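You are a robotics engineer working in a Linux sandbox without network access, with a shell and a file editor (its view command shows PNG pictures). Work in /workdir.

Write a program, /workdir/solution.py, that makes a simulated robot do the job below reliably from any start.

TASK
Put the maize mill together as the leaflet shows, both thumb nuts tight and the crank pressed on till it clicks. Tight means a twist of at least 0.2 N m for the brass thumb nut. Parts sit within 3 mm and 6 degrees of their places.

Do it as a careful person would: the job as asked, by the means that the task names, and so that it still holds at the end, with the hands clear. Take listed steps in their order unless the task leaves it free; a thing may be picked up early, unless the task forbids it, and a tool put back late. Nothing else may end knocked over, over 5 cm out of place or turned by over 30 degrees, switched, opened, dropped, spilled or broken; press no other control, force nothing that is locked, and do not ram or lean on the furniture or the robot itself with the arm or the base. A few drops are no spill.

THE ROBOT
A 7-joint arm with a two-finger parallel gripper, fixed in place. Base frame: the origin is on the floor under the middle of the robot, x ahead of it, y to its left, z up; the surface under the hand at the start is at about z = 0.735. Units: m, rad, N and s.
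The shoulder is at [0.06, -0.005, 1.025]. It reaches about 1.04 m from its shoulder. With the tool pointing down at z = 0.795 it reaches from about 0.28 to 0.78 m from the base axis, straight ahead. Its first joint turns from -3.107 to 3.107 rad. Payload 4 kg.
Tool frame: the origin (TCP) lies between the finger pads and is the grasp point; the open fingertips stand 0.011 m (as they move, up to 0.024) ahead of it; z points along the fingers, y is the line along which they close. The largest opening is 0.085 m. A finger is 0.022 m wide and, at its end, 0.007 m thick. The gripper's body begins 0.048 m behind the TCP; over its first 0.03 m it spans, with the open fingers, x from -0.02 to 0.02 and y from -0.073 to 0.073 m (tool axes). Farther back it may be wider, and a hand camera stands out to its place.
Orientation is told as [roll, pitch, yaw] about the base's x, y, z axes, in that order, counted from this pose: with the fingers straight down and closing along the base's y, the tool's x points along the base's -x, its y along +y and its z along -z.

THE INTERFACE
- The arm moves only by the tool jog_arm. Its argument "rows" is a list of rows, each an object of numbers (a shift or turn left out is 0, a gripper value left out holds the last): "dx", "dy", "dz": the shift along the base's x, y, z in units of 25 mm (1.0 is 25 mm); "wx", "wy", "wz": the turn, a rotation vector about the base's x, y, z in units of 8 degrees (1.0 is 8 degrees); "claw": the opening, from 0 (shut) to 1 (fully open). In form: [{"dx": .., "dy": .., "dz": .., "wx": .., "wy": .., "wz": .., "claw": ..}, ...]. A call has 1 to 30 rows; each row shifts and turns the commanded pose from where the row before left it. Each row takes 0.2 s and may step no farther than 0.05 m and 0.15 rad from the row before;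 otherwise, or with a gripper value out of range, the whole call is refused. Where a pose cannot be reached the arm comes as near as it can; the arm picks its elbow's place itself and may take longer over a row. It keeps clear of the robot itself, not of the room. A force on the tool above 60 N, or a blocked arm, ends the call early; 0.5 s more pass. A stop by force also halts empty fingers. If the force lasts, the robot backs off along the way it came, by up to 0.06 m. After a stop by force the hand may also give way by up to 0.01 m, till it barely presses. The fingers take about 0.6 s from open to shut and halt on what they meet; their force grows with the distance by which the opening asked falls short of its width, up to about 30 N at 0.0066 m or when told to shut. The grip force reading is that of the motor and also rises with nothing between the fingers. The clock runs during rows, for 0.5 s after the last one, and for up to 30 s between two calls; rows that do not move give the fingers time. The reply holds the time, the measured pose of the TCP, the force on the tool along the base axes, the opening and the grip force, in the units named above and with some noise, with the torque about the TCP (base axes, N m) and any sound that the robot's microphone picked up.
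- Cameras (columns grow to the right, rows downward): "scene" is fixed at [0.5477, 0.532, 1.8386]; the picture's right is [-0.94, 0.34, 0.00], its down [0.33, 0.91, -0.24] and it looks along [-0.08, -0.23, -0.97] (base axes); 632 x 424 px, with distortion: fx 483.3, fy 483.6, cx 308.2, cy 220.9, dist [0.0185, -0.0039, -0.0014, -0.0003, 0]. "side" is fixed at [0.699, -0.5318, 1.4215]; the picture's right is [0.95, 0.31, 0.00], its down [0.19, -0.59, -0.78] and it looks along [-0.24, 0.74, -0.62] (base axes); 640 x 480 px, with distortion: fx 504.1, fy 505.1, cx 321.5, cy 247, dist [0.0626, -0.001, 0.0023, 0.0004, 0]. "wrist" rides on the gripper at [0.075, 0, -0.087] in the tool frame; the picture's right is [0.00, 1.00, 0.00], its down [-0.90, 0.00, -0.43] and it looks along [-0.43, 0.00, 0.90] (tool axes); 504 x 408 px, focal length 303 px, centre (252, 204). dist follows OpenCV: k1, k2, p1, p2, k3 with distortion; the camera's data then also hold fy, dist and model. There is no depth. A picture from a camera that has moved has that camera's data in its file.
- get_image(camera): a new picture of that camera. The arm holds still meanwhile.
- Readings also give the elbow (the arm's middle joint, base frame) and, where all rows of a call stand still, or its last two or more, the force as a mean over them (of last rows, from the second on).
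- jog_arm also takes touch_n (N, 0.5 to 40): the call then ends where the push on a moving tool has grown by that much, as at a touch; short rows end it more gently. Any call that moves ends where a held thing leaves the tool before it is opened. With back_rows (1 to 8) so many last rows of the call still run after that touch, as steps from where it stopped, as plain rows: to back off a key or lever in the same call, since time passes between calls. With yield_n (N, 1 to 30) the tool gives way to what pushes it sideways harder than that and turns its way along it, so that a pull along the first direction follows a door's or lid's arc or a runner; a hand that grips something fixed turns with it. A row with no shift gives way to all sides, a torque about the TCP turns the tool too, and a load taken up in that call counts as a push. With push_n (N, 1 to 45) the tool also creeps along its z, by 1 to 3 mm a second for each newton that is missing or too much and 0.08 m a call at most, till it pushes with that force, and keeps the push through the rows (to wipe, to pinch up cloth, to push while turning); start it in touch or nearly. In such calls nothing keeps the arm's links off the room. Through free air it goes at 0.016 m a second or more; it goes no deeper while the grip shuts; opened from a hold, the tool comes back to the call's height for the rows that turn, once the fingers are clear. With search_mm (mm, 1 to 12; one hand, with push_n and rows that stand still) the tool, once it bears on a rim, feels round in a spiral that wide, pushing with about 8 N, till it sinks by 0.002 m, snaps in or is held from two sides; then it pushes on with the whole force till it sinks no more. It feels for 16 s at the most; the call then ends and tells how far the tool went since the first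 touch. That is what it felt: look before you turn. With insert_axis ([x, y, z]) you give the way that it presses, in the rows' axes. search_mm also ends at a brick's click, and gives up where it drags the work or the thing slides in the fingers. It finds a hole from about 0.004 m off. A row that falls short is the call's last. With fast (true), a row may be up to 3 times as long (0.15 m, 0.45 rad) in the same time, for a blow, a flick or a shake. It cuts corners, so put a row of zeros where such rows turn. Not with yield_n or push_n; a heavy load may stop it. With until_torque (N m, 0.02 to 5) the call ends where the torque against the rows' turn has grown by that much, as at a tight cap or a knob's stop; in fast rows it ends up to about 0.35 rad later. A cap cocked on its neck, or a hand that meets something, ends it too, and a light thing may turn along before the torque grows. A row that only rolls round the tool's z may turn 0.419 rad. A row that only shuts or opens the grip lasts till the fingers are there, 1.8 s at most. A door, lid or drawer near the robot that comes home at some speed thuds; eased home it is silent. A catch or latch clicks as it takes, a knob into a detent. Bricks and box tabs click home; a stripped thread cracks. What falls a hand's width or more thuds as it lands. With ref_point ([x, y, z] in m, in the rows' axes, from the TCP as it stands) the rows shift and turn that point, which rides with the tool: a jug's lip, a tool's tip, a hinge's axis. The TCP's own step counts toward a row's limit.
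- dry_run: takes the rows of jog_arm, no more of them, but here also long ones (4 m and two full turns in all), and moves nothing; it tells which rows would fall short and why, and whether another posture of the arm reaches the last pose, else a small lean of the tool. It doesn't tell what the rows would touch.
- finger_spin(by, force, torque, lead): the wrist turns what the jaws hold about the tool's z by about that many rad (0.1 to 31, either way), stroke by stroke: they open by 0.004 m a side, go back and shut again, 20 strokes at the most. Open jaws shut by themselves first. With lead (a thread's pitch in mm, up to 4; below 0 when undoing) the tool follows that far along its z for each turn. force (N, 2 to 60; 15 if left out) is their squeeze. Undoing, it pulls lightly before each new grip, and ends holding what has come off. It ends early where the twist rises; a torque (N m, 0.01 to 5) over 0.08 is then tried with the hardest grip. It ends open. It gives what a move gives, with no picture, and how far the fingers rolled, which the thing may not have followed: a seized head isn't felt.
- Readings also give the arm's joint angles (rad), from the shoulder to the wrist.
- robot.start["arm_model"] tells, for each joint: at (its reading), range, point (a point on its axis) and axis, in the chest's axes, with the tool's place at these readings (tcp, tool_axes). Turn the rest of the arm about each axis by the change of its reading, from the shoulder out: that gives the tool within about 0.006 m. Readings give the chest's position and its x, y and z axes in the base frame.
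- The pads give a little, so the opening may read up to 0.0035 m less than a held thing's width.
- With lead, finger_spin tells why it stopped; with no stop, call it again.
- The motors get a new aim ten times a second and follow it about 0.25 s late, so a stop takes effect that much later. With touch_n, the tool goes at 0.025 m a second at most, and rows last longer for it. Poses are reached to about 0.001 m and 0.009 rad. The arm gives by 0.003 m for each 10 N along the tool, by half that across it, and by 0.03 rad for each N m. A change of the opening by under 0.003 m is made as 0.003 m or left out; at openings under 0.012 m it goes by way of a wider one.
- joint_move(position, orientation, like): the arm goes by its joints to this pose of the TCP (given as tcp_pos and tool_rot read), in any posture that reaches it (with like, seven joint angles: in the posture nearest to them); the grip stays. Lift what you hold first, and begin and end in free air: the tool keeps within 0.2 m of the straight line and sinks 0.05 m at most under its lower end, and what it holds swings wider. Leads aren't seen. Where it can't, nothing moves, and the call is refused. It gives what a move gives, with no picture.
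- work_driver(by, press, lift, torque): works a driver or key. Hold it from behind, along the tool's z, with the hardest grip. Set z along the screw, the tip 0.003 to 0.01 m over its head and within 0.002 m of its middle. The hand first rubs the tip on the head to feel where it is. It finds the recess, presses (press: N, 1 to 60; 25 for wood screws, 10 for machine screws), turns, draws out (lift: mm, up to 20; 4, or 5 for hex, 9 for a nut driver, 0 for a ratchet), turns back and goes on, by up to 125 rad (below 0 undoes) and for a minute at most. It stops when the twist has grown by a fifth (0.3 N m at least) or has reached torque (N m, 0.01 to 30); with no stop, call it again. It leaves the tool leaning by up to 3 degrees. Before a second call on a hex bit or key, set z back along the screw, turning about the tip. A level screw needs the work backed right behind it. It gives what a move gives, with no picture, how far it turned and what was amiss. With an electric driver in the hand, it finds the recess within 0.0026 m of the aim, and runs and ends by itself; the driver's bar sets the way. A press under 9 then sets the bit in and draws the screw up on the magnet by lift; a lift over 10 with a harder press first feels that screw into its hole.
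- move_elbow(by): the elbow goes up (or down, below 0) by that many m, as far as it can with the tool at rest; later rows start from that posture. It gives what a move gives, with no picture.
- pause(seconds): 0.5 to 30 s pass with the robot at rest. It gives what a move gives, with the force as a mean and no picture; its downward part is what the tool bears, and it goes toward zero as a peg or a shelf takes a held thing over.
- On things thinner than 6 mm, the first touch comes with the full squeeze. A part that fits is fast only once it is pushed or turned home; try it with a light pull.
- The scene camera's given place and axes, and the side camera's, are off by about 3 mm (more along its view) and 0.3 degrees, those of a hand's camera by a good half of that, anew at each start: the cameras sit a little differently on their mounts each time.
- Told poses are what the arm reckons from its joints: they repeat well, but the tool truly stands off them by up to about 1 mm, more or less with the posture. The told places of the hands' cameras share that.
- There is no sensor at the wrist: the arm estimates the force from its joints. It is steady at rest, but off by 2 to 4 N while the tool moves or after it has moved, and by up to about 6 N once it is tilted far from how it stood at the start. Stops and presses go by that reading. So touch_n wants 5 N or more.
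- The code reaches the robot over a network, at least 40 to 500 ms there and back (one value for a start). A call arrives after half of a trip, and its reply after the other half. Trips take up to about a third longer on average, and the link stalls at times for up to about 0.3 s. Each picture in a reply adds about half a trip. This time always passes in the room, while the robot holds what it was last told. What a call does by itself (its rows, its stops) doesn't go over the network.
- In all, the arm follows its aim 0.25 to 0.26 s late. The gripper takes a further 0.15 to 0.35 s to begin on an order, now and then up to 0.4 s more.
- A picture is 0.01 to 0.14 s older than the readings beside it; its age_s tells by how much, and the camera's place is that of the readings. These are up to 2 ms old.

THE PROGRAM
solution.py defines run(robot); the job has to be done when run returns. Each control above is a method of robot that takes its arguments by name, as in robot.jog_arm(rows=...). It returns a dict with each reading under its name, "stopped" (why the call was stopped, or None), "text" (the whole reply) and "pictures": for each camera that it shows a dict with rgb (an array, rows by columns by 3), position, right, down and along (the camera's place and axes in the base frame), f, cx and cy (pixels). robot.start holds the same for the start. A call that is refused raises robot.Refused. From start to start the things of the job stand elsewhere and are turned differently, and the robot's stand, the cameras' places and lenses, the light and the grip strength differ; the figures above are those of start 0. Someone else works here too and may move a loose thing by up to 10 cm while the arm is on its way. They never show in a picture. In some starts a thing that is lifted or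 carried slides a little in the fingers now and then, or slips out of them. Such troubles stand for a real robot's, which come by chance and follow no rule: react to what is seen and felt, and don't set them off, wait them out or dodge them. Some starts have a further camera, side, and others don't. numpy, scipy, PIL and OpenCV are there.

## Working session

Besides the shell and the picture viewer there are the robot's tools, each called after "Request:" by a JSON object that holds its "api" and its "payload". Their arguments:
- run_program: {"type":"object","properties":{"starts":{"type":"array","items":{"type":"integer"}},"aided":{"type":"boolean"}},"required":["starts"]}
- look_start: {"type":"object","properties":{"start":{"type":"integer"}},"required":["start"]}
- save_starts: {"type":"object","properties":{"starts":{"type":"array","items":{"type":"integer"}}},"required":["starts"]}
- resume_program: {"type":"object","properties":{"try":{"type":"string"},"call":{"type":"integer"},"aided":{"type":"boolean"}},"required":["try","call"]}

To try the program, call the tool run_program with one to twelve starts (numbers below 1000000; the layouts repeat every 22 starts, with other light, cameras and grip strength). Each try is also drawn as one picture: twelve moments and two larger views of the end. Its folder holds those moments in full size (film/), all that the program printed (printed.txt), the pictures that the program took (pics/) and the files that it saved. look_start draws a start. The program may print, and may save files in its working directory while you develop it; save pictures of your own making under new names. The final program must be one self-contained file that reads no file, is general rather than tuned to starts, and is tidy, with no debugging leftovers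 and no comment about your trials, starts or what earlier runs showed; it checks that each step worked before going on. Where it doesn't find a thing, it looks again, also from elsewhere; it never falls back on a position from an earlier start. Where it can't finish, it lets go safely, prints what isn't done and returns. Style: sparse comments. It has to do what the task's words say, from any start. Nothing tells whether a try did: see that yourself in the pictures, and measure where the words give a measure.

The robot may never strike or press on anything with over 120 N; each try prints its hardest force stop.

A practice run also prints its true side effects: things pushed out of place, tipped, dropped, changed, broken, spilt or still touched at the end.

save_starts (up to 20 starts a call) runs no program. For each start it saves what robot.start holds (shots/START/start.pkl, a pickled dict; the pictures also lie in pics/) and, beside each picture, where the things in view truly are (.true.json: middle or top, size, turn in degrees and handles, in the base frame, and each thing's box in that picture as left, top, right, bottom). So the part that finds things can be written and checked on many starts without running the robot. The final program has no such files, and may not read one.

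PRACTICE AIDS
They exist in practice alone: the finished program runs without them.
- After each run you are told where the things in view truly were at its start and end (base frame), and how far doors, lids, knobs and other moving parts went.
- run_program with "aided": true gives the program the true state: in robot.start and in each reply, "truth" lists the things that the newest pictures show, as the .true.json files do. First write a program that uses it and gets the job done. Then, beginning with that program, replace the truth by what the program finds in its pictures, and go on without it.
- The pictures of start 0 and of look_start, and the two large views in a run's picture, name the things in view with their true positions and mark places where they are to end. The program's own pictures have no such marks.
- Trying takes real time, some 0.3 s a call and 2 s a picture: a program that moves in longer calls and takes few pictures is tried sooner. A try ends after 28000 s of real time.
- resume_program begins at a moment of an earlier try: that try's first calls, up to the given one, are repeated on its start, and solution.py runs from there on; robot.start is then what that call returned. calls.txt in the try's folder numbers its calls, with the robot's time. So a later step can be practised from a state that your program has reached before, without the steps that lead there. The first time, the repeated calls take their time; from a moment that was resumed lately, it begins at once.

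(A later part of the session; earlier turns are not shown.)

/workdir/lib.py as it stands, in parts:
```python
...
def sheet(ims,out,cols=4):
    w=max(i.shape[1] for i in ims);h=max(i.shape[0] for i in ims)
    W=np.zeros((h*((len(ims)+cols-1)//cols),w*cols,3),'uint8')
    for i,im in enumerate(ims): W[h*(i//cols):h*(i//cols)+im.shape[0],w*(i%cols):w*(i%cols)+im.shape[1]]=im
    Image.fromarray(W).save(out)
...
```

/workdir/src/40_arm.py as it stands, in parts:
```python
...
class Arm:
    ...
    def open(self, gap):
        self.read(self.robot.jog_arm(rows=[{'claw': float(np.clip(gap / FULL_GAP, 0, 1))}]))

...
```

```bash
cd /workdir && cat src/40_arm.py dev.py exp2.py lib.py truth.py t_find.py
```

```text
# ---------------------------------------------------------------- the arm

def tool_pose(reply):
    return pose(reply['tcp_pos'], Rotation.from_euler('xyz', reply['tool_rot']).as_matrix() @ DOWN)


class Reach:
    """What the arm can do with its elbow up."""

    def __init__(self, start):
        model = start['arm_model']
        chest = pose(start['chest position'], np.array(start['chest axes']).T)
        self.shoulder, elbow, wrist = put(chest, model['point'])[[1, 3, 5]]
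        self.upper, self.fore = norm(elbow - self.shoulder), norm(wrist - elbow)
        self.hand = norm(put(chest, model['tcp']) - wrist)
        self.limit = np.array(model['range'])[:, 1]
        self.near, self.far = (norm(self.upper * X + self.fore * level(a)) for a in (self.limit[3] - 0.02, 0.3))

    def wrist(self, T):
        return T[:3, 3] - self.hand * T[:3, 2] - self.shoulder

    def joints(self, T):
        w = self.wrist(T)
        d = np.clip(norm(w), self.near, self.far)
        bend = np.arccos((d * d - self.upper ** 2 - self.fore ** 2) / (2 * self.upper * self.fore))
        lift = np.arccos(w[2] / norm(w)) - np.arcsin(self.fore * np.sin(bend) / d)
        M = (turn(Z * heading(w)) @ turn(Y * (lift + bend))).T @ T[:3, :3] @ turn(Z * np.pi)
        q5, q6, q7 = -heading(M[:, 2]), np.arccos(np.clip(M[2, 2], -1, 1)), -np.arctan2(M[2, 1], -M[2, 0])
        if abs(q5) > 2.0:
            q5, q6, q7 = wrap(q5 + np.pi), -q6, wrap(q7 + np.pi)
        return np.array([heading(w), lift, 0, bend, q5, q6, q7])

    def strain(self, T):
        """A cost that rises towards the limits, and is infinite beyond them."""
        d, q = norm(self.wrist(T)), self.joints(T)
        spare = np.array([(d - self.near) / 0.03, (self.far - d) / 0.02, (self.limit[5] - 0.08 - abs(q[5])) / 0.15,
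                          (self.limit[6] - 0.2 - abs(q[6])) / 0.35])
        if spare.min() < 0:
            return np.inf
        return 2 * np.exp(-spare).sum() + np.exp(-max(q[5], 0) / 0.3) + 0.5 * (q[4] / 1.5) ** 2

    def drawn_in(self, T):
        """The pose, moved to or from the shoulder's axis as far as the arm's length asks."""
        w = self.wrist(T)
        least, most = (np.sqrt(max(d * d - w[2] ** 2, 0.15 ** 2)) for d in (self.near, self.far))
        r = norm(w[:2])
        return shifted(T, level(heading(w)) * (np.clip(r, least, most) - r))

    def attitude(self, T, q7):
        """The tool's lean and twist, as seen from the shoulder and unwound like the last joint."""
        R = turn(-Z * heading(T[:3, 3] - self.shoulder)) @ T[:3, :3]
        lean = swing(-Z, R[:, 2])
        twist = heading((lean.T @ R @ DOWN)[:, 0])
        return np.r_[turn_of(lean)[:2], q7 - np.pi + wrap(twist - q7 + np.pi)]

    def between(self, A, q7, B):
        """Poses from A to B that keep the last joint off its stop."""
        a, b = self.attitude(A, q7), self.attitude(B, self.joints(B)[6])
        n = int(max(norm(B[:3, 3] - A[:3, 3]) / 0.025, norm(b - a) / 0.2)) + 1
        path = []
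        for t in np.linspace(0, 1, n + 1):
            p, c = A[:3, 3] + t * (B[:3, 3] - A[:3, 3]), a + t * (b - a)
            path.append(pose(p, turn(Z * heading(p - self.shoulder)) @ turn(c * [1, 1, 0]) @ turn(Z * c[2]) @ DOWN))
        return path


class Arm:
    """The robot's controls. Rows count from the commanded pose, which is kept in aim."""

    def __init__(self, robot):
        self.robot, self.reach, self.mount = robot, Reach(robot.start), MOUNT
        self.offset = np.zeros(3)  # between the readings and the places told with the pictures
        self.read(robot.start)
        self.aim = self.at

    def read(self, reply):
        self.reply, self.at = reply, shifted(tool_pose(reply), self.offset)
        self.gap, self.q = reply['finger_gap'], np.array(reply['joint angles'])
        self.force = np.array(reply.get('mean force', reply['force']))

    def call(self, control, **arguments):
        """A control that moves the arm by itself."""
        self.read(getattr(self.robot, control)(**arguments))
        self.aim = self.at
        note(control, arguments, self.reply['text'])  #D
        return self.reply['text']

    def jog(self, path, step=0.04, rest=0, **how):
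        """Runs through the poses; tells whether it got to the end."""
        rows, ends, a = [], [], self.aim
        for b in path:
            shift, spin = b[:3, 3] - a[:3, 3], turn_of(b[:3, :3] @ a[:3, :3].T)
            n = int(max(norm(shift) / step, norm(spin) / 0.14) * 0.999) + 1
            row = np.r_[shift / 0.025, spin / (8 * DEG)] / n
            rows += [dict(zip(('dx', 'dy', 'dz', 'wx', 'wy', 'wz'), row.round(6).tolist()))] * n
            ends += [pose(a[:3, 3] + shift * t, turn(spin * t) @ a[:3, :3]) for t in np.arange(1, n + 1) / n]
            a = b
        rows, ends = rows + [{}] * rest, ends + [a] * rest
        for i in range(0, len(rows), 30):
            self.read(self.robot.jog_arm(rows=rows[i:i + 30], **how))
            self.aim = ends[i:i + 30][-1]
            if self.reply['stopped'] or 'out of reach' in self.reply['text']:
                note('  halted', self.reply['stopped'], self.force, self.q, (self.at - self.aim)[:3, 3] / MM)  #D
                self.aim = self.at
                return False
        if 'push_n' in how or 'yield_n' in how:
            self.aim = self.at
        return True

    def shift(self, d, **how):
        return self.jog([shifted(self.aim, d)], **how)

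    def settle(self, T, point=0 * X, within=0.35 * MM):
        """In free air: brings the measured pose to T, above all a point given in the tool's frame."""
        for k in range(5):
            spin = turn_of(T[:3, :3] @ self.at[:3, :3].T)
            off = put(T, point) - put(self.at, point)
            askew = k < 2 and norm(spin) > 0.007
            if not askew and norm(off * [1, 1, 0.5]) < within:
                break
            goal = shifted(self.aim, off if norm(off) > MM else 0.7 * off)
            if not self.jog([turned(goal, turn(spin), put(goal, point)) if askew else goal], 0.01):
                raise Trouble('the arm was stopped while lining up')
        note('  settled', k, off / MM, spin * 1000)  #D

    def open(self, gap):
        self.read(self.robot.jog_arm(rows=[{'claw': float(np.clip(gap / FULL_GAP, 0, 1))}]))

    def look(self):
        view = View(self.robot.get_image(camera='wrist')['pictures']['wrist'], self.gap)
        self.at = view.camera @ inv(MOUNT)
        self.offset += 0.6 * (self.at[:3, 3] - self.reply['tcp_pos'] - self.offset)
        return view.from_camera(self.at @ self.mount, self.at)

    def calibrate(self, views):
        """Finds how the camera sits on the hand, from the open fingers in these views."""
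        found = fit(PadOutline(), np.eye(4), [v.from_camera(MOUNT, None) for v in views], [2, 2, 2, 0.15, 0.15, 0.15],
                    reaches=(6, 4, 3, 2, 1.3, 1))
        note('mount', found.score, found.T[:3, 3] / MM, turn_of(found.T[:3, :3]) / DEG)  #D
        self.mount = inv(found.T) @ MOUNT
        return [v.from_camera(v.tool @ self.mount, v.tool) for v in views]


import pickle, time
NOTES = []
LOG = []
def note(*a):
    np.set_printoptions(precision=2, suppress=True, linewidth=200)
    NOTES.append(f'[{len(LOG)-1}] ' + ' '.join(f'{x:.3f}' if isinstance(x, float) else str(x) for x in a))
class Rec:
    def __init__(s, robot):
        s._r = robot; s.start = robot.start; s.Refused = robot.Refused; s.keep('start', {}, robot.start)
    def keep(s, n, k, r):
        r = dict(r); r['pictures'] = {c: {a: b for a, b in p.items() if a != 'rgb'} for c, p in r.get('pictures', {}).items()}
        LOG.append((n, k, r))
    def __getattr__(s, n):
        def f(**k):
            r = getattr(s._r, n)(**k); s.keep(n, k, r); return r
        return f
STATES = {}
FITS = []
_run = run
def run(robot):
    t = time.process_time()
    try:
        _run(Rec(robot))
    except Exception:
        import traceback; note(traceback.format_exc()); print(traceback.format_exc()[-600:])
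    finally:
        note('cpu', time.process_time() - t)
        pickle.dump(dict(log=LOG, states=STATES, fits=FITS), open('log.pkl', 'wb'))
        open('notes.txt', 'w').write('\n'.join(NOTES) + '\n')


def survey_poses(board):
    rows = [(-0.05, 0, np.linspace(-0.36, 0.36, 5)), (-0.07, 25, np.linspace(0.36, -0.36, 5))]
    return [board @ pose([u, v, 0.255], turn(lean * DEG * X) @ turn(-Z * np.pi / 2) @ DOWN)
            for v, lean, us in rows for u in us]

def run(robot):
    arm = Arm(robot)
    _, board = find_board([View(robot.start['pictures']['scene'])])
    views = []
    for T in survey_poses(board):
        T = arm.reach.drawn_in(T)
        ok = arm.jog(arm.reach.between(arm.aim, arm.q[6], T)[1:], 0.05)
        views.append(arm.look())
        note(ok, arm.q, arm.reach.joints(T), (arm.at - T)[:3, 3] / MM, turn_of(arm.at[:3, :3] @ T[:3, :3].T) * 1000, turn_of(arm.at[:3, :3] @ tool_pose(arm.reply)[:3, :3].T) * 1000, (arm.at - tool_pose(arm.reply))[:3, 3] / MM)
    robot.get_image(camera='scene')
    arm.calibrate(views)
    import os
    note(os.getcwd(), os.path.exists('/workdir/lib.py'), os.cpu_count())
import glob,json,pickle,sys,time
from PIL import Image
for _f in sorted(glob.glob('/workdir/src/[0-7]*.py')): exec(compile(open(_f).read(),_f,'exec'))
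def note(*a): pass
np.set_printoptions(precision=4,suppress=True,linewidth=160)
def loadpic(path):
    p=json.load(open(path[:-4]+'.json')); p['rgb']=np.array(Image.open(path).convert('RGB')); return p
def overlay(view,items,box=None,scale=4,g=0.7,hand=True,size=None):
    pts=[]
    for sh,T in items:
        P,D=view.seen(sh,T,[i for i in items if i[1] is not T],hand); pts.append(view.project(put(T,P)))
    uv=np.vstack(pts)
    if box is None:
        if not len(uv): uv=np.array([[0,0],view.size])
        c=(uv.min(0)+uv.max(0))/2; h=(uv.max(0)-uv.min(0)).max()/2+10; box=(c[0]-h,c[1]-h,c[0]+h,c[1]+h)
    if size: scale=size/(box[2]-box[0])
    M=np.array([[scale,0,-box[0]*scale],[0,scale,-box[1]*scale]],float)
    im=cv2.warpAffine((255*(view.rgb/255)**g).astype('uint8'),M,(int(round((box[2]-box[0])*scale)),int(round((box[3]-box[1])*scale))),flags=cv2.INTER_CUBIC)
    for u in uv: cv2.circle(im,tuple(np.int32((u-box[:2])*scale*16)),16,(255,0,255),-1,cv2.LINE_AA,4)
    return im
def sheet(ims,out,cols=4):
    w=max(i.shape[1] for i in ims);h=max(i.shape[0] for i in ims)
    W=np.zeros((h*((len(ims)+cols-1)//cols),w*cols,3),'uint8')
    for i,im in enumerate(ims): W[h*(i//cols):h*(i//cols)+im.shape[0],w*(i%cols):w*(i%cols)+im.shape[1]]=im
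    Image.fromarray(W).save(out)
def loadlog(run):
    d=pickle.load(open(f'/workdir/runs/{run}/log.pkl','rb')); return d
def campose(p): return pose(p['position'],Rotation.from_matrix(np.array([p[k] for k in ('right','down','along')]).T).as_matrix())
def pv(T): return np.r_[T[:3,3]/MM,turn_of(T[:3,:3])*1000].round(1)
def fk(start,q):
    m=start['arm_model']; chest=pose(start['chest position'],np.array(start['chest axes']).T)
    T=np.eye(4)
    for p,a,ang in zip(put(chest,m['point']),unit(np.array(m['axis'])@chest[:3,:3].T),np.array(q)-m['at']):
        R=turn(a*ang); T=T@pose(p-R@p,R)
    return T@chest@pose(m['tcp'],np.array(m['tool_axes']).T)
def runviews(run,upto=None,calibrate=True):
    fs=sorted(glob.glob(f'/workdir/runs/{run}/pics/*_wrist.png'))[1:upto]
    vs=[View(loadpic(f),FULL_GAP) for f in fs]
    vs=[v.from_camera(v.camera,v.camera@inv(MOUNT)) for v in vs]
    if calibrate:
        a=Arm.__new__(Arm); vs=a.calibrate(vs)
    return vs
def runscene(run): return View(loadpic(f'/workdir/runs/{run}/pics/000_scene.png'))
from lib import *
from summ import things
def true_board(s):
    t=things(s%22)+(things(s%22+22) if s%22<18 else []); sp=[x for x in t if 'spindle' in x['name']]
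    b=[x for x in t if 'board' in x['name']]
    b=b[0] if b else dict(yaw=sp[0]['yaw'],centre=np.array(sp[0]['centre'])-turn(Z*sp[0]['yaw']*DEG)@[.385,.125,0])
    return pose([*b['centre'][:2],.744],turn(Z*b['yaw']*DEG))
NAMES={'mill foot':FOOT,'enamel meal cup':CUP,'mill chamber':CHAMBER,'grinding ring':RING,'mill spindle':SPINDLE,'grinding cone':CONE,'mill hopper':HOPPER,'mill bridge':BRIDGE,'short mill pillar':SHORT,'long mill pillar':LONG,'mill crank':CRANK,'brass thumb nut':NUT}
def true_parts(s):
    out={}
    for x in things(s%22)+(things(s%22+22) if s%22<18 else []):
        if x['name'] in NAMES: out[x['name'],tuple(np.round(x['centre'],2))]=x
    res=[]
    for x in out.values():
        if not any(k is NAMES[x['name']] and norm(c-x['centre'])<.005 for k,c,_ in res): res.append((NAMES[x['name']],np.array(x['centre']),x))
    return res
from truth import *
import lib
verbose='-v' in sys.argv
if verbose: lib.note=lambda *a: print(*[f'{x:.2f}' if isinstance(x,float) else x.round() if isinstance(x,np.ndarray) else x for x in a])
for run in [a for a in sys.argv[1:] if a[0]!='-']:
    s=int(run.split('start')[1]); vs=runviews(run,11); t=time.time()
    B=find_board(vs+[runscene(run)]); f=fit(BOARD,B,vs,[10,10,2,.1,.1,2],reaches=(8,5,3,2,1.3,1)); B=f.T
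    L=inv(B)@find_leaflet(vs+[runscene(run)],B)
    wanted=[FOOT]+[STAND if k is SPINDLE else k for k,_ in ORDER]
    got=find_parts(vs,wanted,B,B,.56,.27); tp=true_parts(s); out=[]
    for kind,T,m in got:
        k2=SPINDLE if kind is STAND else kind
        d,x=min([(norm(put(T,kind.shape.middle)-cc),x) for k,cc,x in tp if k is k2] or [(9,dict(tilt=0))],key=lambda a:a[0])
        tl=tilt(T)/DEG; e=min(abs(tl-x['tilt']),abs(180-tl-x['tilt']) if kind.flips else 99)
        if d>.004 or e>4 or m<.62 or verbose: out.append(f"{kind.name} m{m:.2f} d{d/MM:.0f} t{tl:.0f}/{x['tilt']};")
    print('==',run,len(got),'missing',[k.name for k in set(wanted) if wanted.count(k)>sum(g[0] is k for g in got)],'leaflet',L[:2,3].round(2),round(heading(L[:,0])/DEG),f'{time.time()-t:.0f}s',*out,flush=True)
```

View /workdir/start0/pics/000_scene.png

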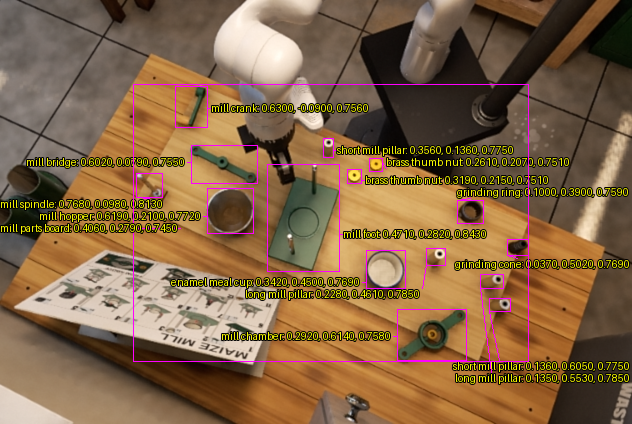

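View /workdir/start0/pics/000_side.png

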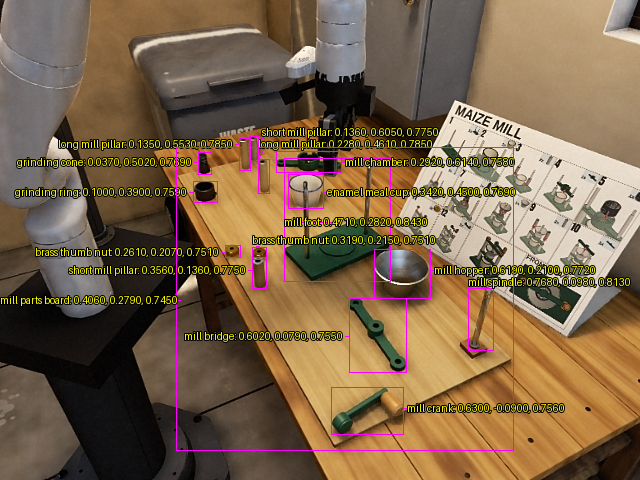

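```bash
cd /workdir && ls v runs runs/005_start0 runs/005_start0/pics; cat summ.py; cat shots/0/pics/000_scene.true.json | head -60; cat runs/003_start0/calls.txt | head -30
```

```text
runs:
003_start0
004_start0
004_start22
005_start0
005_start1
005_start10
005_start11
005_start2
005_start3
005_start4
005_start5
005_start6
005_start7
005_start8
005_start9

runs/005_start0:
calls.txt
film
film.png
log.pkl
notes.txt
pics
printed.txt
solution.py

runs/005_start0/pics:
000_scene.json
000_scene.png
000_side.json
000_side.png
000_wrist.json
000_wrist.png
003_wrist.json
003_wrist.png
005_wrist.json
005_wrist.png
008_wrist.json
008_wrist.png
010_wrist.json
010_wrist.png
013_wrist.json
013_wrist.png
015_wrist.json
015_wrist.png
017_wrist.json
017_wrist.png
020_wrist.json
020_wrist.png
022_wrist.json
022_wrist.png
025_wrist.json
025_wrist.png
026_scene.json
026_scene.png

v:
a.png
b.png
c.png
d.png
m0.png
m1.png
import json,pickle,glob
def things(s):
    out={}
    for c in ('scene','side','wrist'):
        try: t=json.load(open(f'shots/{s}/pics/000_{c}.true.json'))['things']
        except: continue
        for x in t: out[(x['name'],tuple(x['centre']))]=x
    return list(out.values())
if __name__=='__main__':
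  for s in range(40):
    d=pickle.load(open(f'shots/{s}/start.pkl','rb'))
    t=things(s)
    b=[x for x in t if 'board' in x['name']]; f=[x for x in t if 'foot' in x['name']][0]
    b=b[0] if b else dict(centre=None,yaw=None,size=None,foot_top_z=None)
    print(s,len(d['pictures']),d['tcp_pos'],'board',b['centre'],b['yaw'],b['size'],b['foot_top_z'],'foot',f['centre'],f['yaw'],len(t),d['chest position'][2], d['pictures']['scene']['position'],d['pictures']['scene']['f'],d['pictures']['scene']['rgb'].shape, d['pictures']['wrist']['rgb'].shape,d['pictures']['wrist']['f'])
  names=sorted(set(x['name'] for s in range(22) for x in things(s)))
  for n in names:
    print(n)
    for s in range(22):
        for x in things(s):
            if x['name']==n and ('crank' in n or x['tilt'] or s<1 or 'spindle' in n): print('   ',s,x['centre'],x['size'],x['yaw'],x['tilt'],x['foot_top_z'])
    print('  sizes',set(tuple(x['size']) for s in range(22) for x in things(s) if x['name']==n))
{"time_s": 0.0, "things": [{"name": "mill foot", "centre": [0.471, 0.282, 0.843], "size": [0.2, 0.11, 0.197], "yaw": -129.0, "tilt": 0, "foot_top_z": [0.744, 0.941], "box": [267, 164, 339, 271]}, {"name": "enamel meal cup", "centre": [0.342, 0.45, 0.769], "size": [0.08, 0.08, 0.051], "yaw": -60.0, "tilt": 0, "foot_top_z": [0.744, 0.795], "box": [366, 250, 405, 288]}, {"name": "mill chamber", "centre": [0.292, 0.614, 0.758], "size": [0.174, 0.058, 0.028], "yaw": -167.0, "tilt": 0, "foot_top_z": [0.744, 0.772], "box": [397, 309, 466, 360]}, {"name": "grinding ring", "centre": [0.1, 0.39, 0.759], "size": [0.046, 0.059, 0.03], "yaw": 88.0, "tilt": 0, "foot_top_z": [0.744, 0.774], "box": [457, 200, 483, 223]}, {"name": "mill spindle", "centre": [0.768, 0.098, 0.813], "size": [0.018, 0.018, 0.138], "yaw": -45.0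, "tilt": 0, "foot_top_z": [0.744, 0.882], "box": [136, 173, 162, 197]}, {"name": "grinding cone", "centre": [0.037, 0.502, 0.769], "size": [0.028, 0.028, 0.05], "yaw": -25.0, "tilt": 0, "foot_top_z": [0.744, 0.794], "box": [507, 239, 528, 255]}, {"name": "mill hopper", "centre": [0.619, 0.21, 0.772], "size": [0.1, 0.1, 0.057], "yaw": -45.0, "tilt": 0, "foot_top_z": [0.744, 0.801], "box": [207, 188, 253, 233]}, {"name": "mill bridge", "centre": [0.602, 0.079, 0.755], "size": [0.174, 0.026, 0.022], "yaw": -48.0, "tilt": 0, "foot_top_z": [0.744, 0.766], "box": [191, 145, 257, 183]}, {"name": "short mill pillar", "centre": [0.356, 0.136, 0.775], "size": [0.02, 0.02, 0.062], "yaw": -60.0, "tilt": 0, "foot_top_z": [0.744, 0.806], "box": [323, 138, 333, 157]}, {"name": "long mill pillar", "centre": [0.228, 0.461, 0.785], "size": [0.02, 0.02, 0.082], "yaw": -45.0, "tilt": 0, "foot_top_z": [0.744, 0.826], "box": [426, 248, 445, 265]}, {"name": "short mill pillar", "centre": [0.136, 0.605, 0.775], "size": [0.02, 0.02, 0.062], "yaw": -92.0, "tilt": 0, "foot_top_z": [0.744, 0.806], "box": [489, 298, 510, 311]}, {"name": "long mill pillar", "centre": [0.135, 0.553, 0.785], "size": [0.02, 0.02, 0.082], "yaw": -45.0, "tilt": 0, "foot_top_z": [0.744, 0.826], "box": [480, 274, 503, 288]}, {"name": "mill crank", "centre": [0.63, -0.09, 0.756], "size": [0.106, 0.026, 0.042], "yaw": 53.0, "tilt": 90, "foot_top_z": [0.742, 0.77], "box": [175, 86, 207, 127]}, {"name": "brass thumb nut", "centre": [0.319, 0.215, 0.751], "size": [0.027, 0.027, 0.014], "yaw": 139.0, "tilt": 0, "foot_top_z": [0.744, 0.758], "box": [347, 169, 361, 183]}, {"name": "brass thumb nut", "centre": [0.261, 0.207, 0.751], "size": [0.027, 0.027, 0.014], "yaw": 48.0, "tilt": 0, "foot_top_z": [0.744, 0.758], "box": [369, 158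, 382, 171]}, {"name": "mill parts board", "centre": [0.406, 0.279, 0.745], "size": [0.86, 0.34, 0.019], "yaw": -45.0, "tilt": 0, "foot_top_z": [0.735, 0.754], "box": [133, 84, 528, 361]}]}1 1.4 s jog_arm
2 1.5 s dry_run
3 4.7 s jog_arm
4 4.8 s get_image
5 6.5 s jog_arm
6 6.7 s get_image
7 7.6 s jog_arm
8 7.8 s get_image
9 8.7 s jog_arm
10 10.2 s jog_arm
11 11.9 s jog_arm
12 12.0 s get_image
13 13.2 s jog_arm
14 13.3 s get_image
15 14.3 s jog_arm
16 14.4 s get_image
17 15.4 s jog_arm
18 16.9 s jog_arm
19 18.5 s jog_arm
20 18.7 s get_image
21 19.6 s jog_arm
22 19.8 s get_image
23 20.7 s jog_arm
24 20.9 s get_image
25 21.8 s jog_arm
26 23.4 s jog_arm
27 25.7 s jog_arm
28 26.6 s jog_arm
29 30.4 s jog_arm
30 32.2 s jog_arm
```

```bash
cd /workdir && ls runs/003_start0/pics/*.png | xargs -n1 basename | tr '\n' ' '; python -c "
from lib import *
fs=sorted(glob.glob('runs/003_start0/pics/*_wrist.png'))
ims=[cv2.resize(np.array(Image.open(f).convert('RGB')),None,fx=.5,fy=.5,interpolation=cv2.INTER_AREA) for f in fs]
for f,i in zip(fs,ims): cv2.putText(i,f.split('/')[-1][:3],(3,15),0,.6,(255,0,255),2)
sheet(ims,'v/a.png',6)"; cat runs/003_start0/notes.txt 2>/dev/null | head -20
```

```text
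000_scene.png 000_side.png 000_wrist.png 004_wrist.png 007_wrist.png 009_wrist.png 014_wrist.png 016_wrist.png 018_wrist.png 023_wrist.png 025_wrist.png 027_wrist.png 036_wrist.png 040_wrist.png 045_wrist.png 050_wrist.png 055_wrist.png 060_wrist.png 065_wrist.png 070_wrist.png 075_wrist.png 080_wrist.png 084_wrist.png 089_wrist.png 095_wrist.png 099_wrist.png 104_wrist.png 109_wrist.png 114_wrist.png 118_wrist.png 123_wrist.png 128_wrist.png 132_wrist.png 137_wrist.png 141_wrist.png 146_wrist.png 151_wrist.png 155_wrist.png 160_wrist.png 164_wrist.png 169_wrist.png 173_wrist.png 178_wrist.png 182_wrist.png 187_wrist.png 191_wrist.png 195_wrist.png 200_wrist.png 204_wrist.png 208_wrist.png 213_wrist.png 217_wrist.png 222_wrist.png 226_wrist.png 230_wrist.png 235_wrist.png 
```

View /workdir/v/a.png

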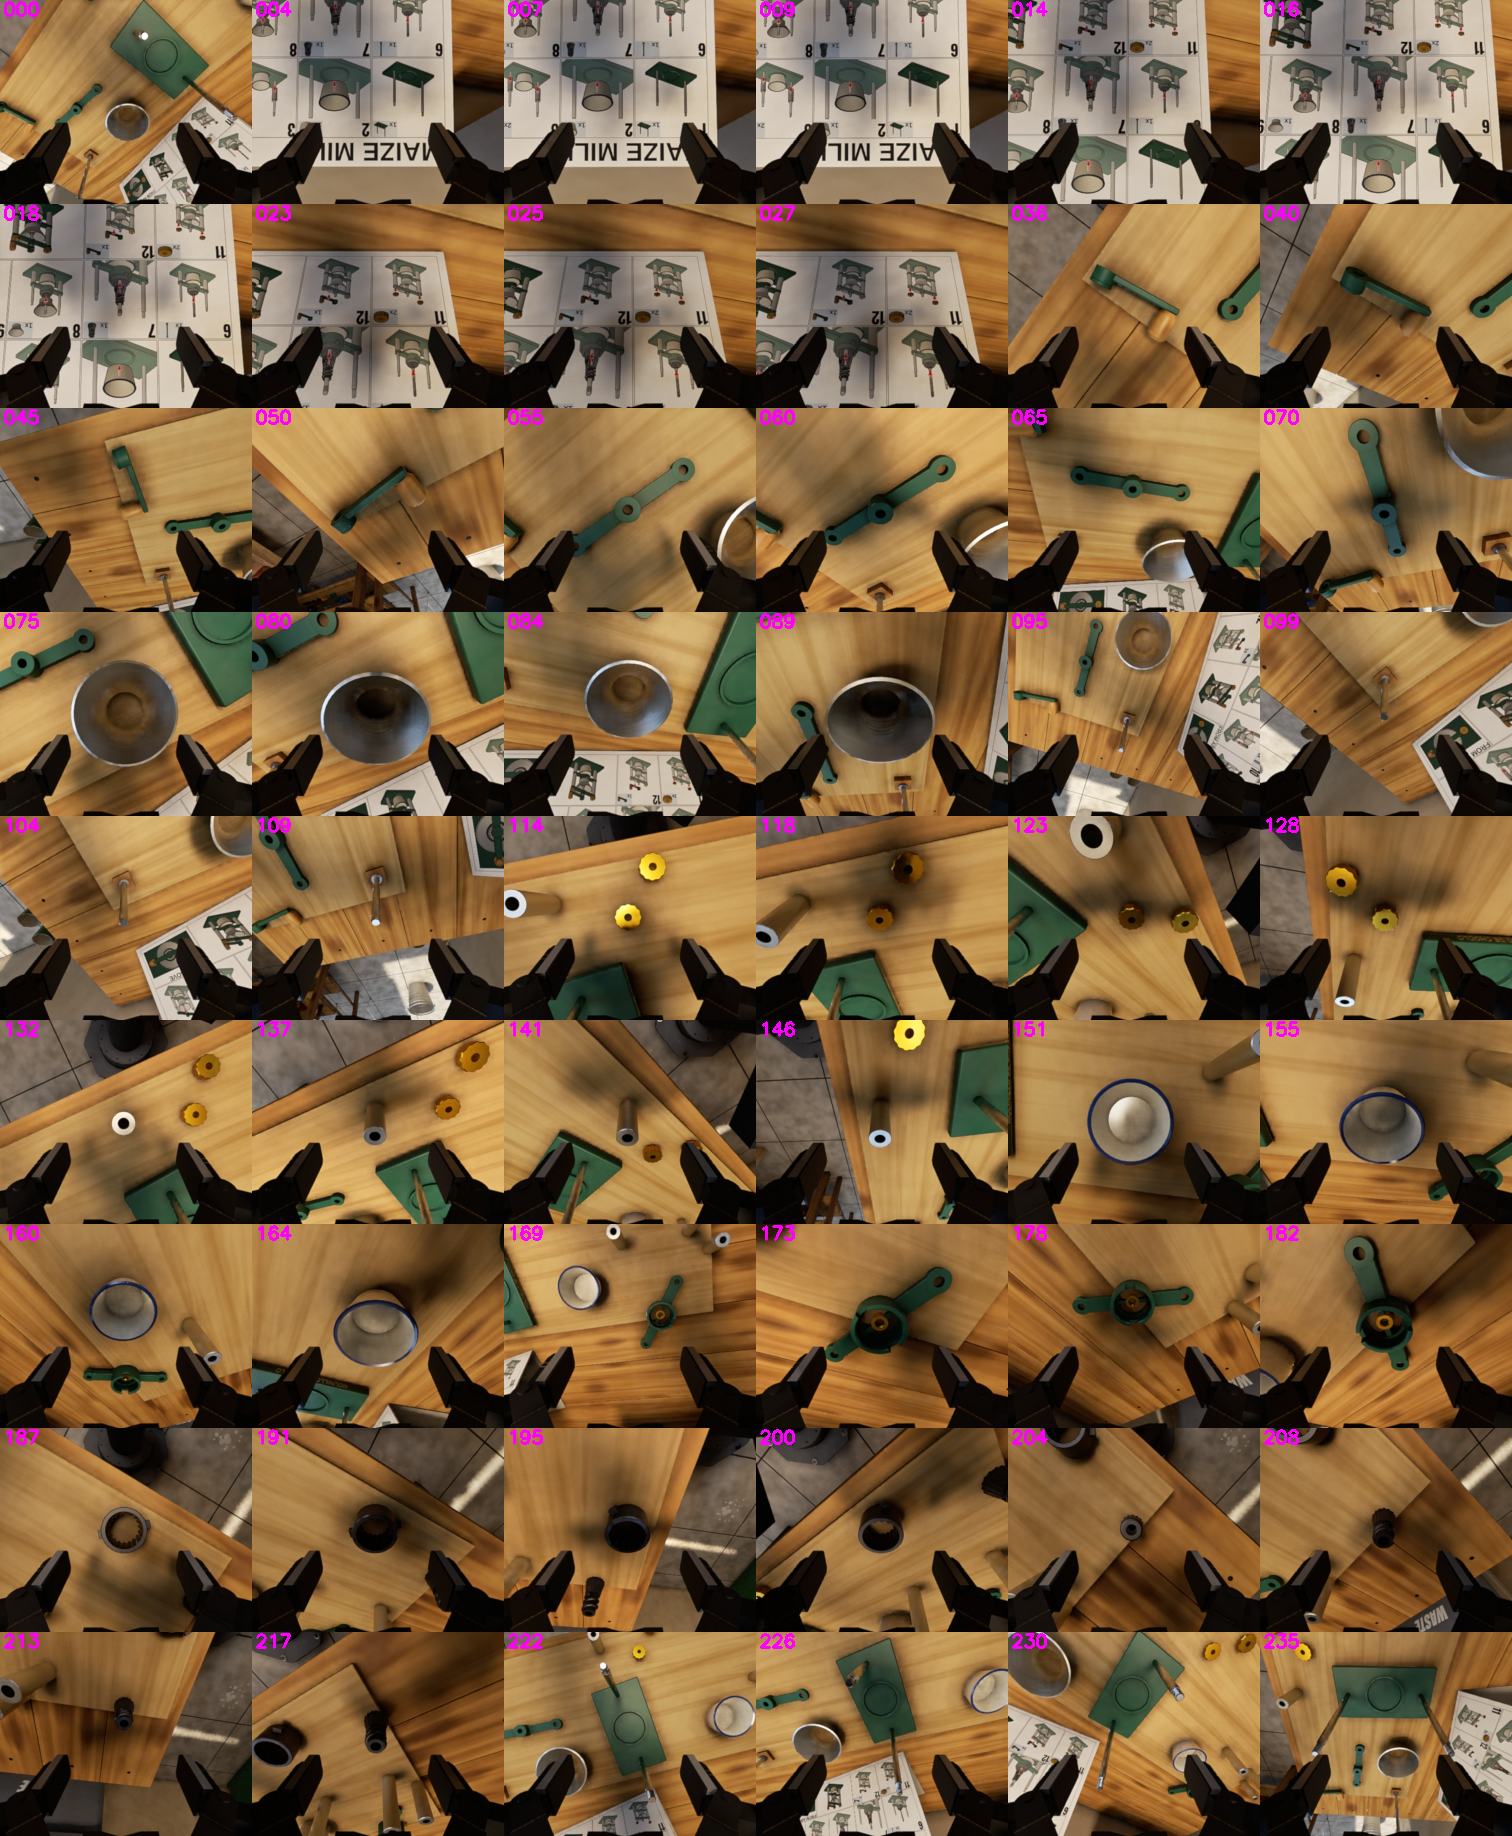

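```bash
cd /workdir && python -c "
from lib import *
ims=[cv2.resize(np.array(Image.open(f'runs/003_start0/pics/{n}_wrist.png').convert('RGB'))[::-1,::-1],None,fx=1.5,fy=1.5,interpolation=cv2.INTER_CUBIC) for n in ('004','014','023','084')]
sheet(ims,'v/a.png',2)
im=np.array(Image.open('shots/0/pics/000_side.png').convert('RGB'))[90:350,370:640]
Image.fromarray(cv2.resize(im,None,fx=4,fy=4,interpolation=cv2.INTER_CUBIC)).save('v/b.png')
"
```

```text
(no output)
```

View /workdir/v/a.png

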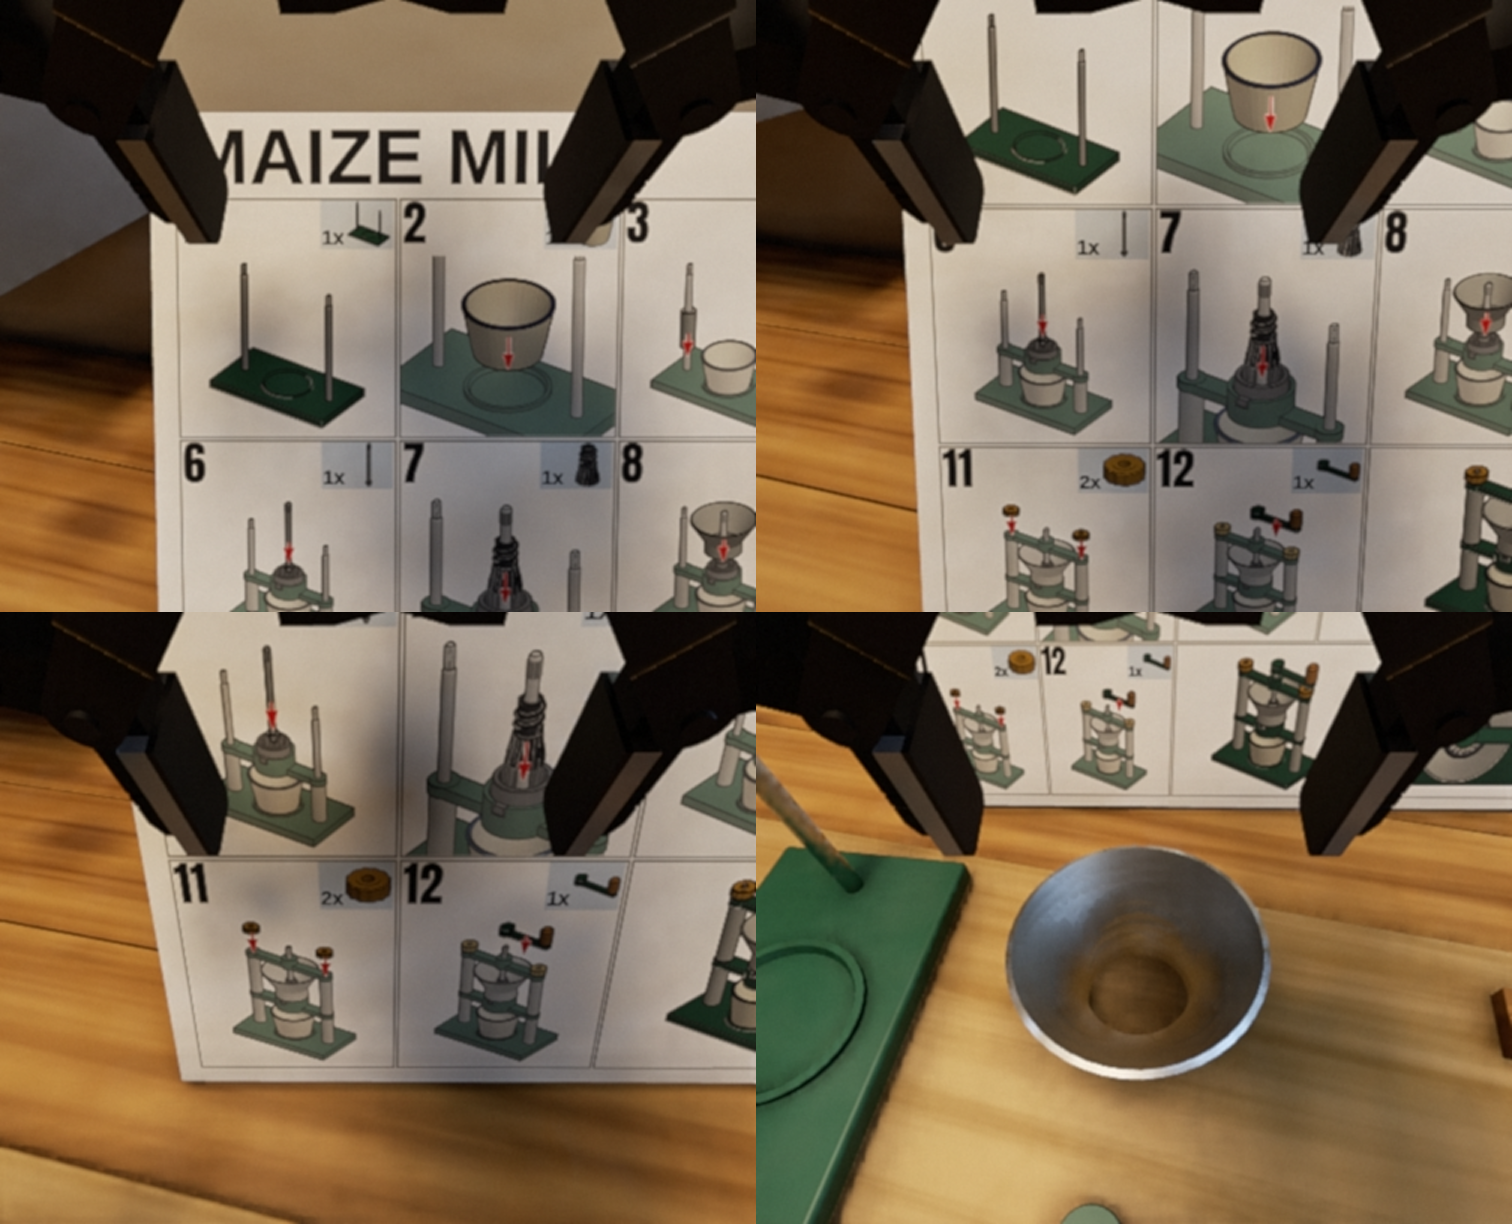

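View /workdir/v/b.png

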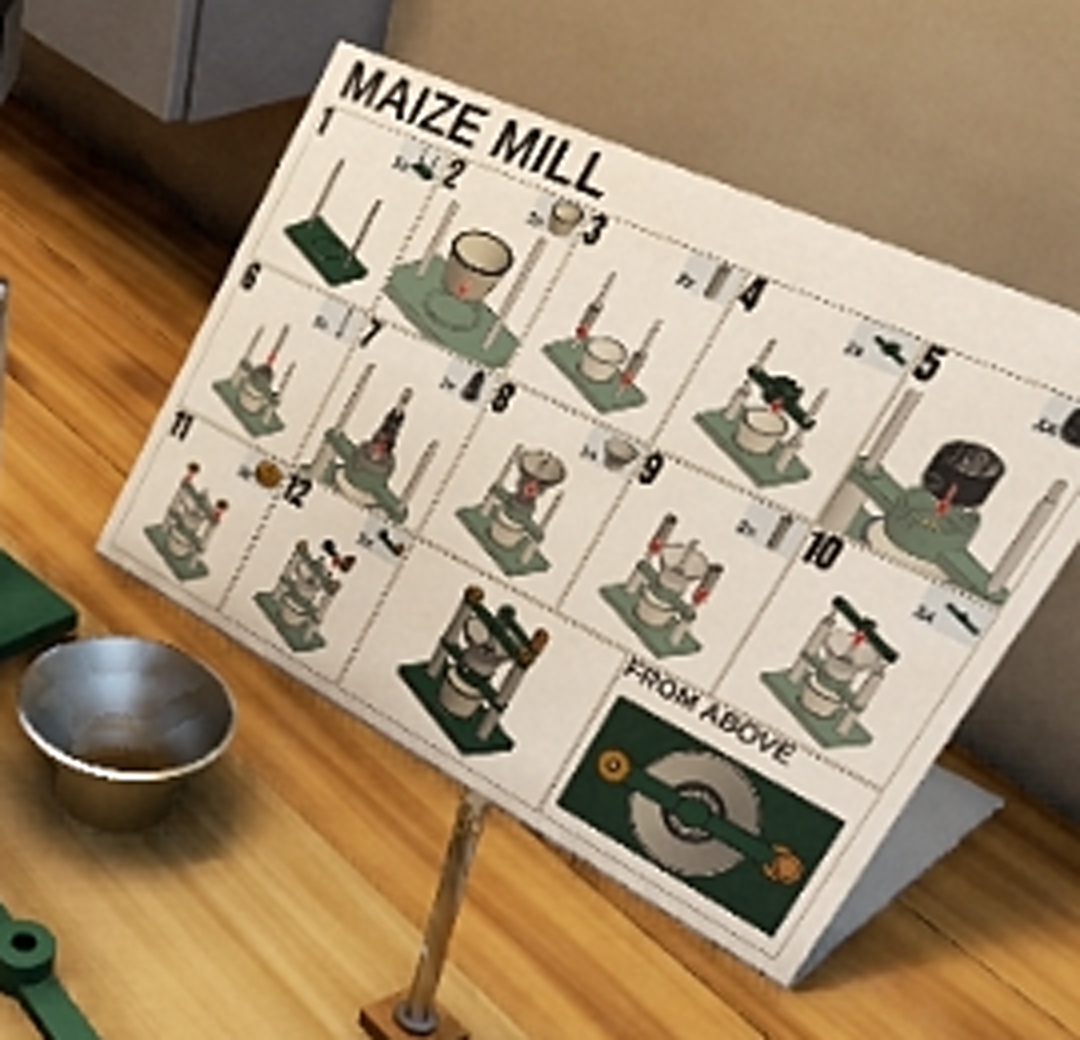

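```bash
cd /workdir && python - <<'E'
import pickle
for s in range(22):
    d=pickle.load(open(f'shots/{s}/start.pkl','rb')); print(d['tcp_pos'],end=' ')
E
python - <<'E'
import pickle
d=pickle.load(open('/workdir/runs/005_start0/log.pkl','rb'))
n,k,r=d['log'][1]; print(r.keys()); print(r['text'])
import numpy; print(numpy.__version__)
E
cat runs/005_start0/calls.txt | head -8; cat runs/005_start0/printed.txt; cat runs/005_start0/notes.txt | head -5
```

```text
[0.4918, 0.2037, 1.0144] [0.5114, -0.1841, 1.0239] [0.0073, 0.3765, 1.0813] [0.4545, 0.0681, 1.0688] [0.4143, 0.2719, 1.0683] [0.5029, -0.2069, 1.0421] [0.4903, -0.2344, 1.0413] [0.0447, 0.4578, 1.0202] [0.4712, 0.159, 1.0442] [0.4448, 0.3127, 1.0395] [-0.0053, 0.4691, 1.022] [0.477, 0.0731, 1.0653] [0.0029, -0.3763, 1.0998] [0.3659, 0.2785, 1.0057] [0.0147, -0.3758, 1.0661] [0.0942, 0.4499, 1.0592] [0.3824, -0.2548, 1.013] [0.4225, -0.1795, 1.0898] [0.3498, -0.298, 1.0936] [0.4808, 0.2529, 1.0259] [0.4358, 0.1469, 1.0898] [0.3379, 0.3116, 1.0266] dict_keys(['stopped', 'text', 'clock', 'tcp_pos', 'tool_rot', 'force', 'ft_torque', 'finger_gap', 'grasp_force', 'joint angles', 'elbow', "joints allow a turn about the tool's z of", 'chest position', 'chest axes', 'pictures'])
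clock: 5.5
tcp_pos: [0.1159, 0.4977, 0.9983]
tool_rot: [0.002, -0.002, -2.358]
force: [0.7, 0.9, 1.1]
ft_torque: [-0.06, -0.12, 0.22]
finger_gap: 0.0852
grasp_force: 0.0
joint angles: [1.314, 0.51, -0.236, 1.351, 0.12, 1.299, -0.771]
elbow: [0.1172, 0.1962, 1.393]
joints allow a turn about the tool's z of: [2.443, -4.538]
chest position: [-0.0002, 0.0002, 1.0249]
chest axes: [[1.0, 0.0, 0.0], [0.0, 1.0, -0.0001], [0.0, 0.0001, 1.0]]
2.3.5
1 5.5 s jog_arm
2 5.6 s get_image
3 8.0 s jog_arm
4 8.1 s get_image
5 10.5 s jog_arm
6 10.7 s get_image
7 13.0 s jog_arm
8 13.2 s get_image
[2] True [ 1.31  0.51 -0.24  1.35  0.12  1.3  -0.77] [ 1.46  0.51  0.    1.34 -0.    1.3  -0.68] [ 1.82  0.46 -1.36] [-3.6   1.38 -0.12] [-0.77  1.38  1.68] [ 1.01  0.96 -0.66]
[4] True [ 0.95  0.3  -0.2   1.66  0.07  1.18 -0.39] [ 1.12  0.31  0.    1.65 -0.    1.19 -0.33] [ 2.24 -0.13 -0.16] [ 0.08  1.25 -2.18] [-1.33 -0.16 -0.38] [ 1.61  0.99 -0.06]
[6] True [ 0.58  0.26 -0.1   1.72  0.03  1.16  0.1 ] [ 0.68  0.26  0.    1.71 -0.    1.17  0.11] [ 2.3  -0.15 -0.65] [ 0.4  -0.07 -1.76] [ 0.4  -0.07  0.05] [1.55 1.2  0.05]
[8] True [ 0.28  0.38  0.04  1.54 -0.02  1.22  0.54] [ 0.27  0.38  0.    1.53 -0.    1.22  0.51] [ 2.23 -0.3  -1.08] [ 0.51  1.39 -4.84] [-0.91 -0.01 -1.03] [ 1.46  0.67 -0.08]
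[10] True [ 0.01  0.65  0.07  1.09 -0.04  1.41  0.83] [-0.01  0.65  0.    1.09 -0.    1.4   0.8 ] [ 1.72  0.45 -1.04] [-1.09  0.51 -3.1 ] [-1.09  0.52  0.71] [1.03 1.04 0.06]
```

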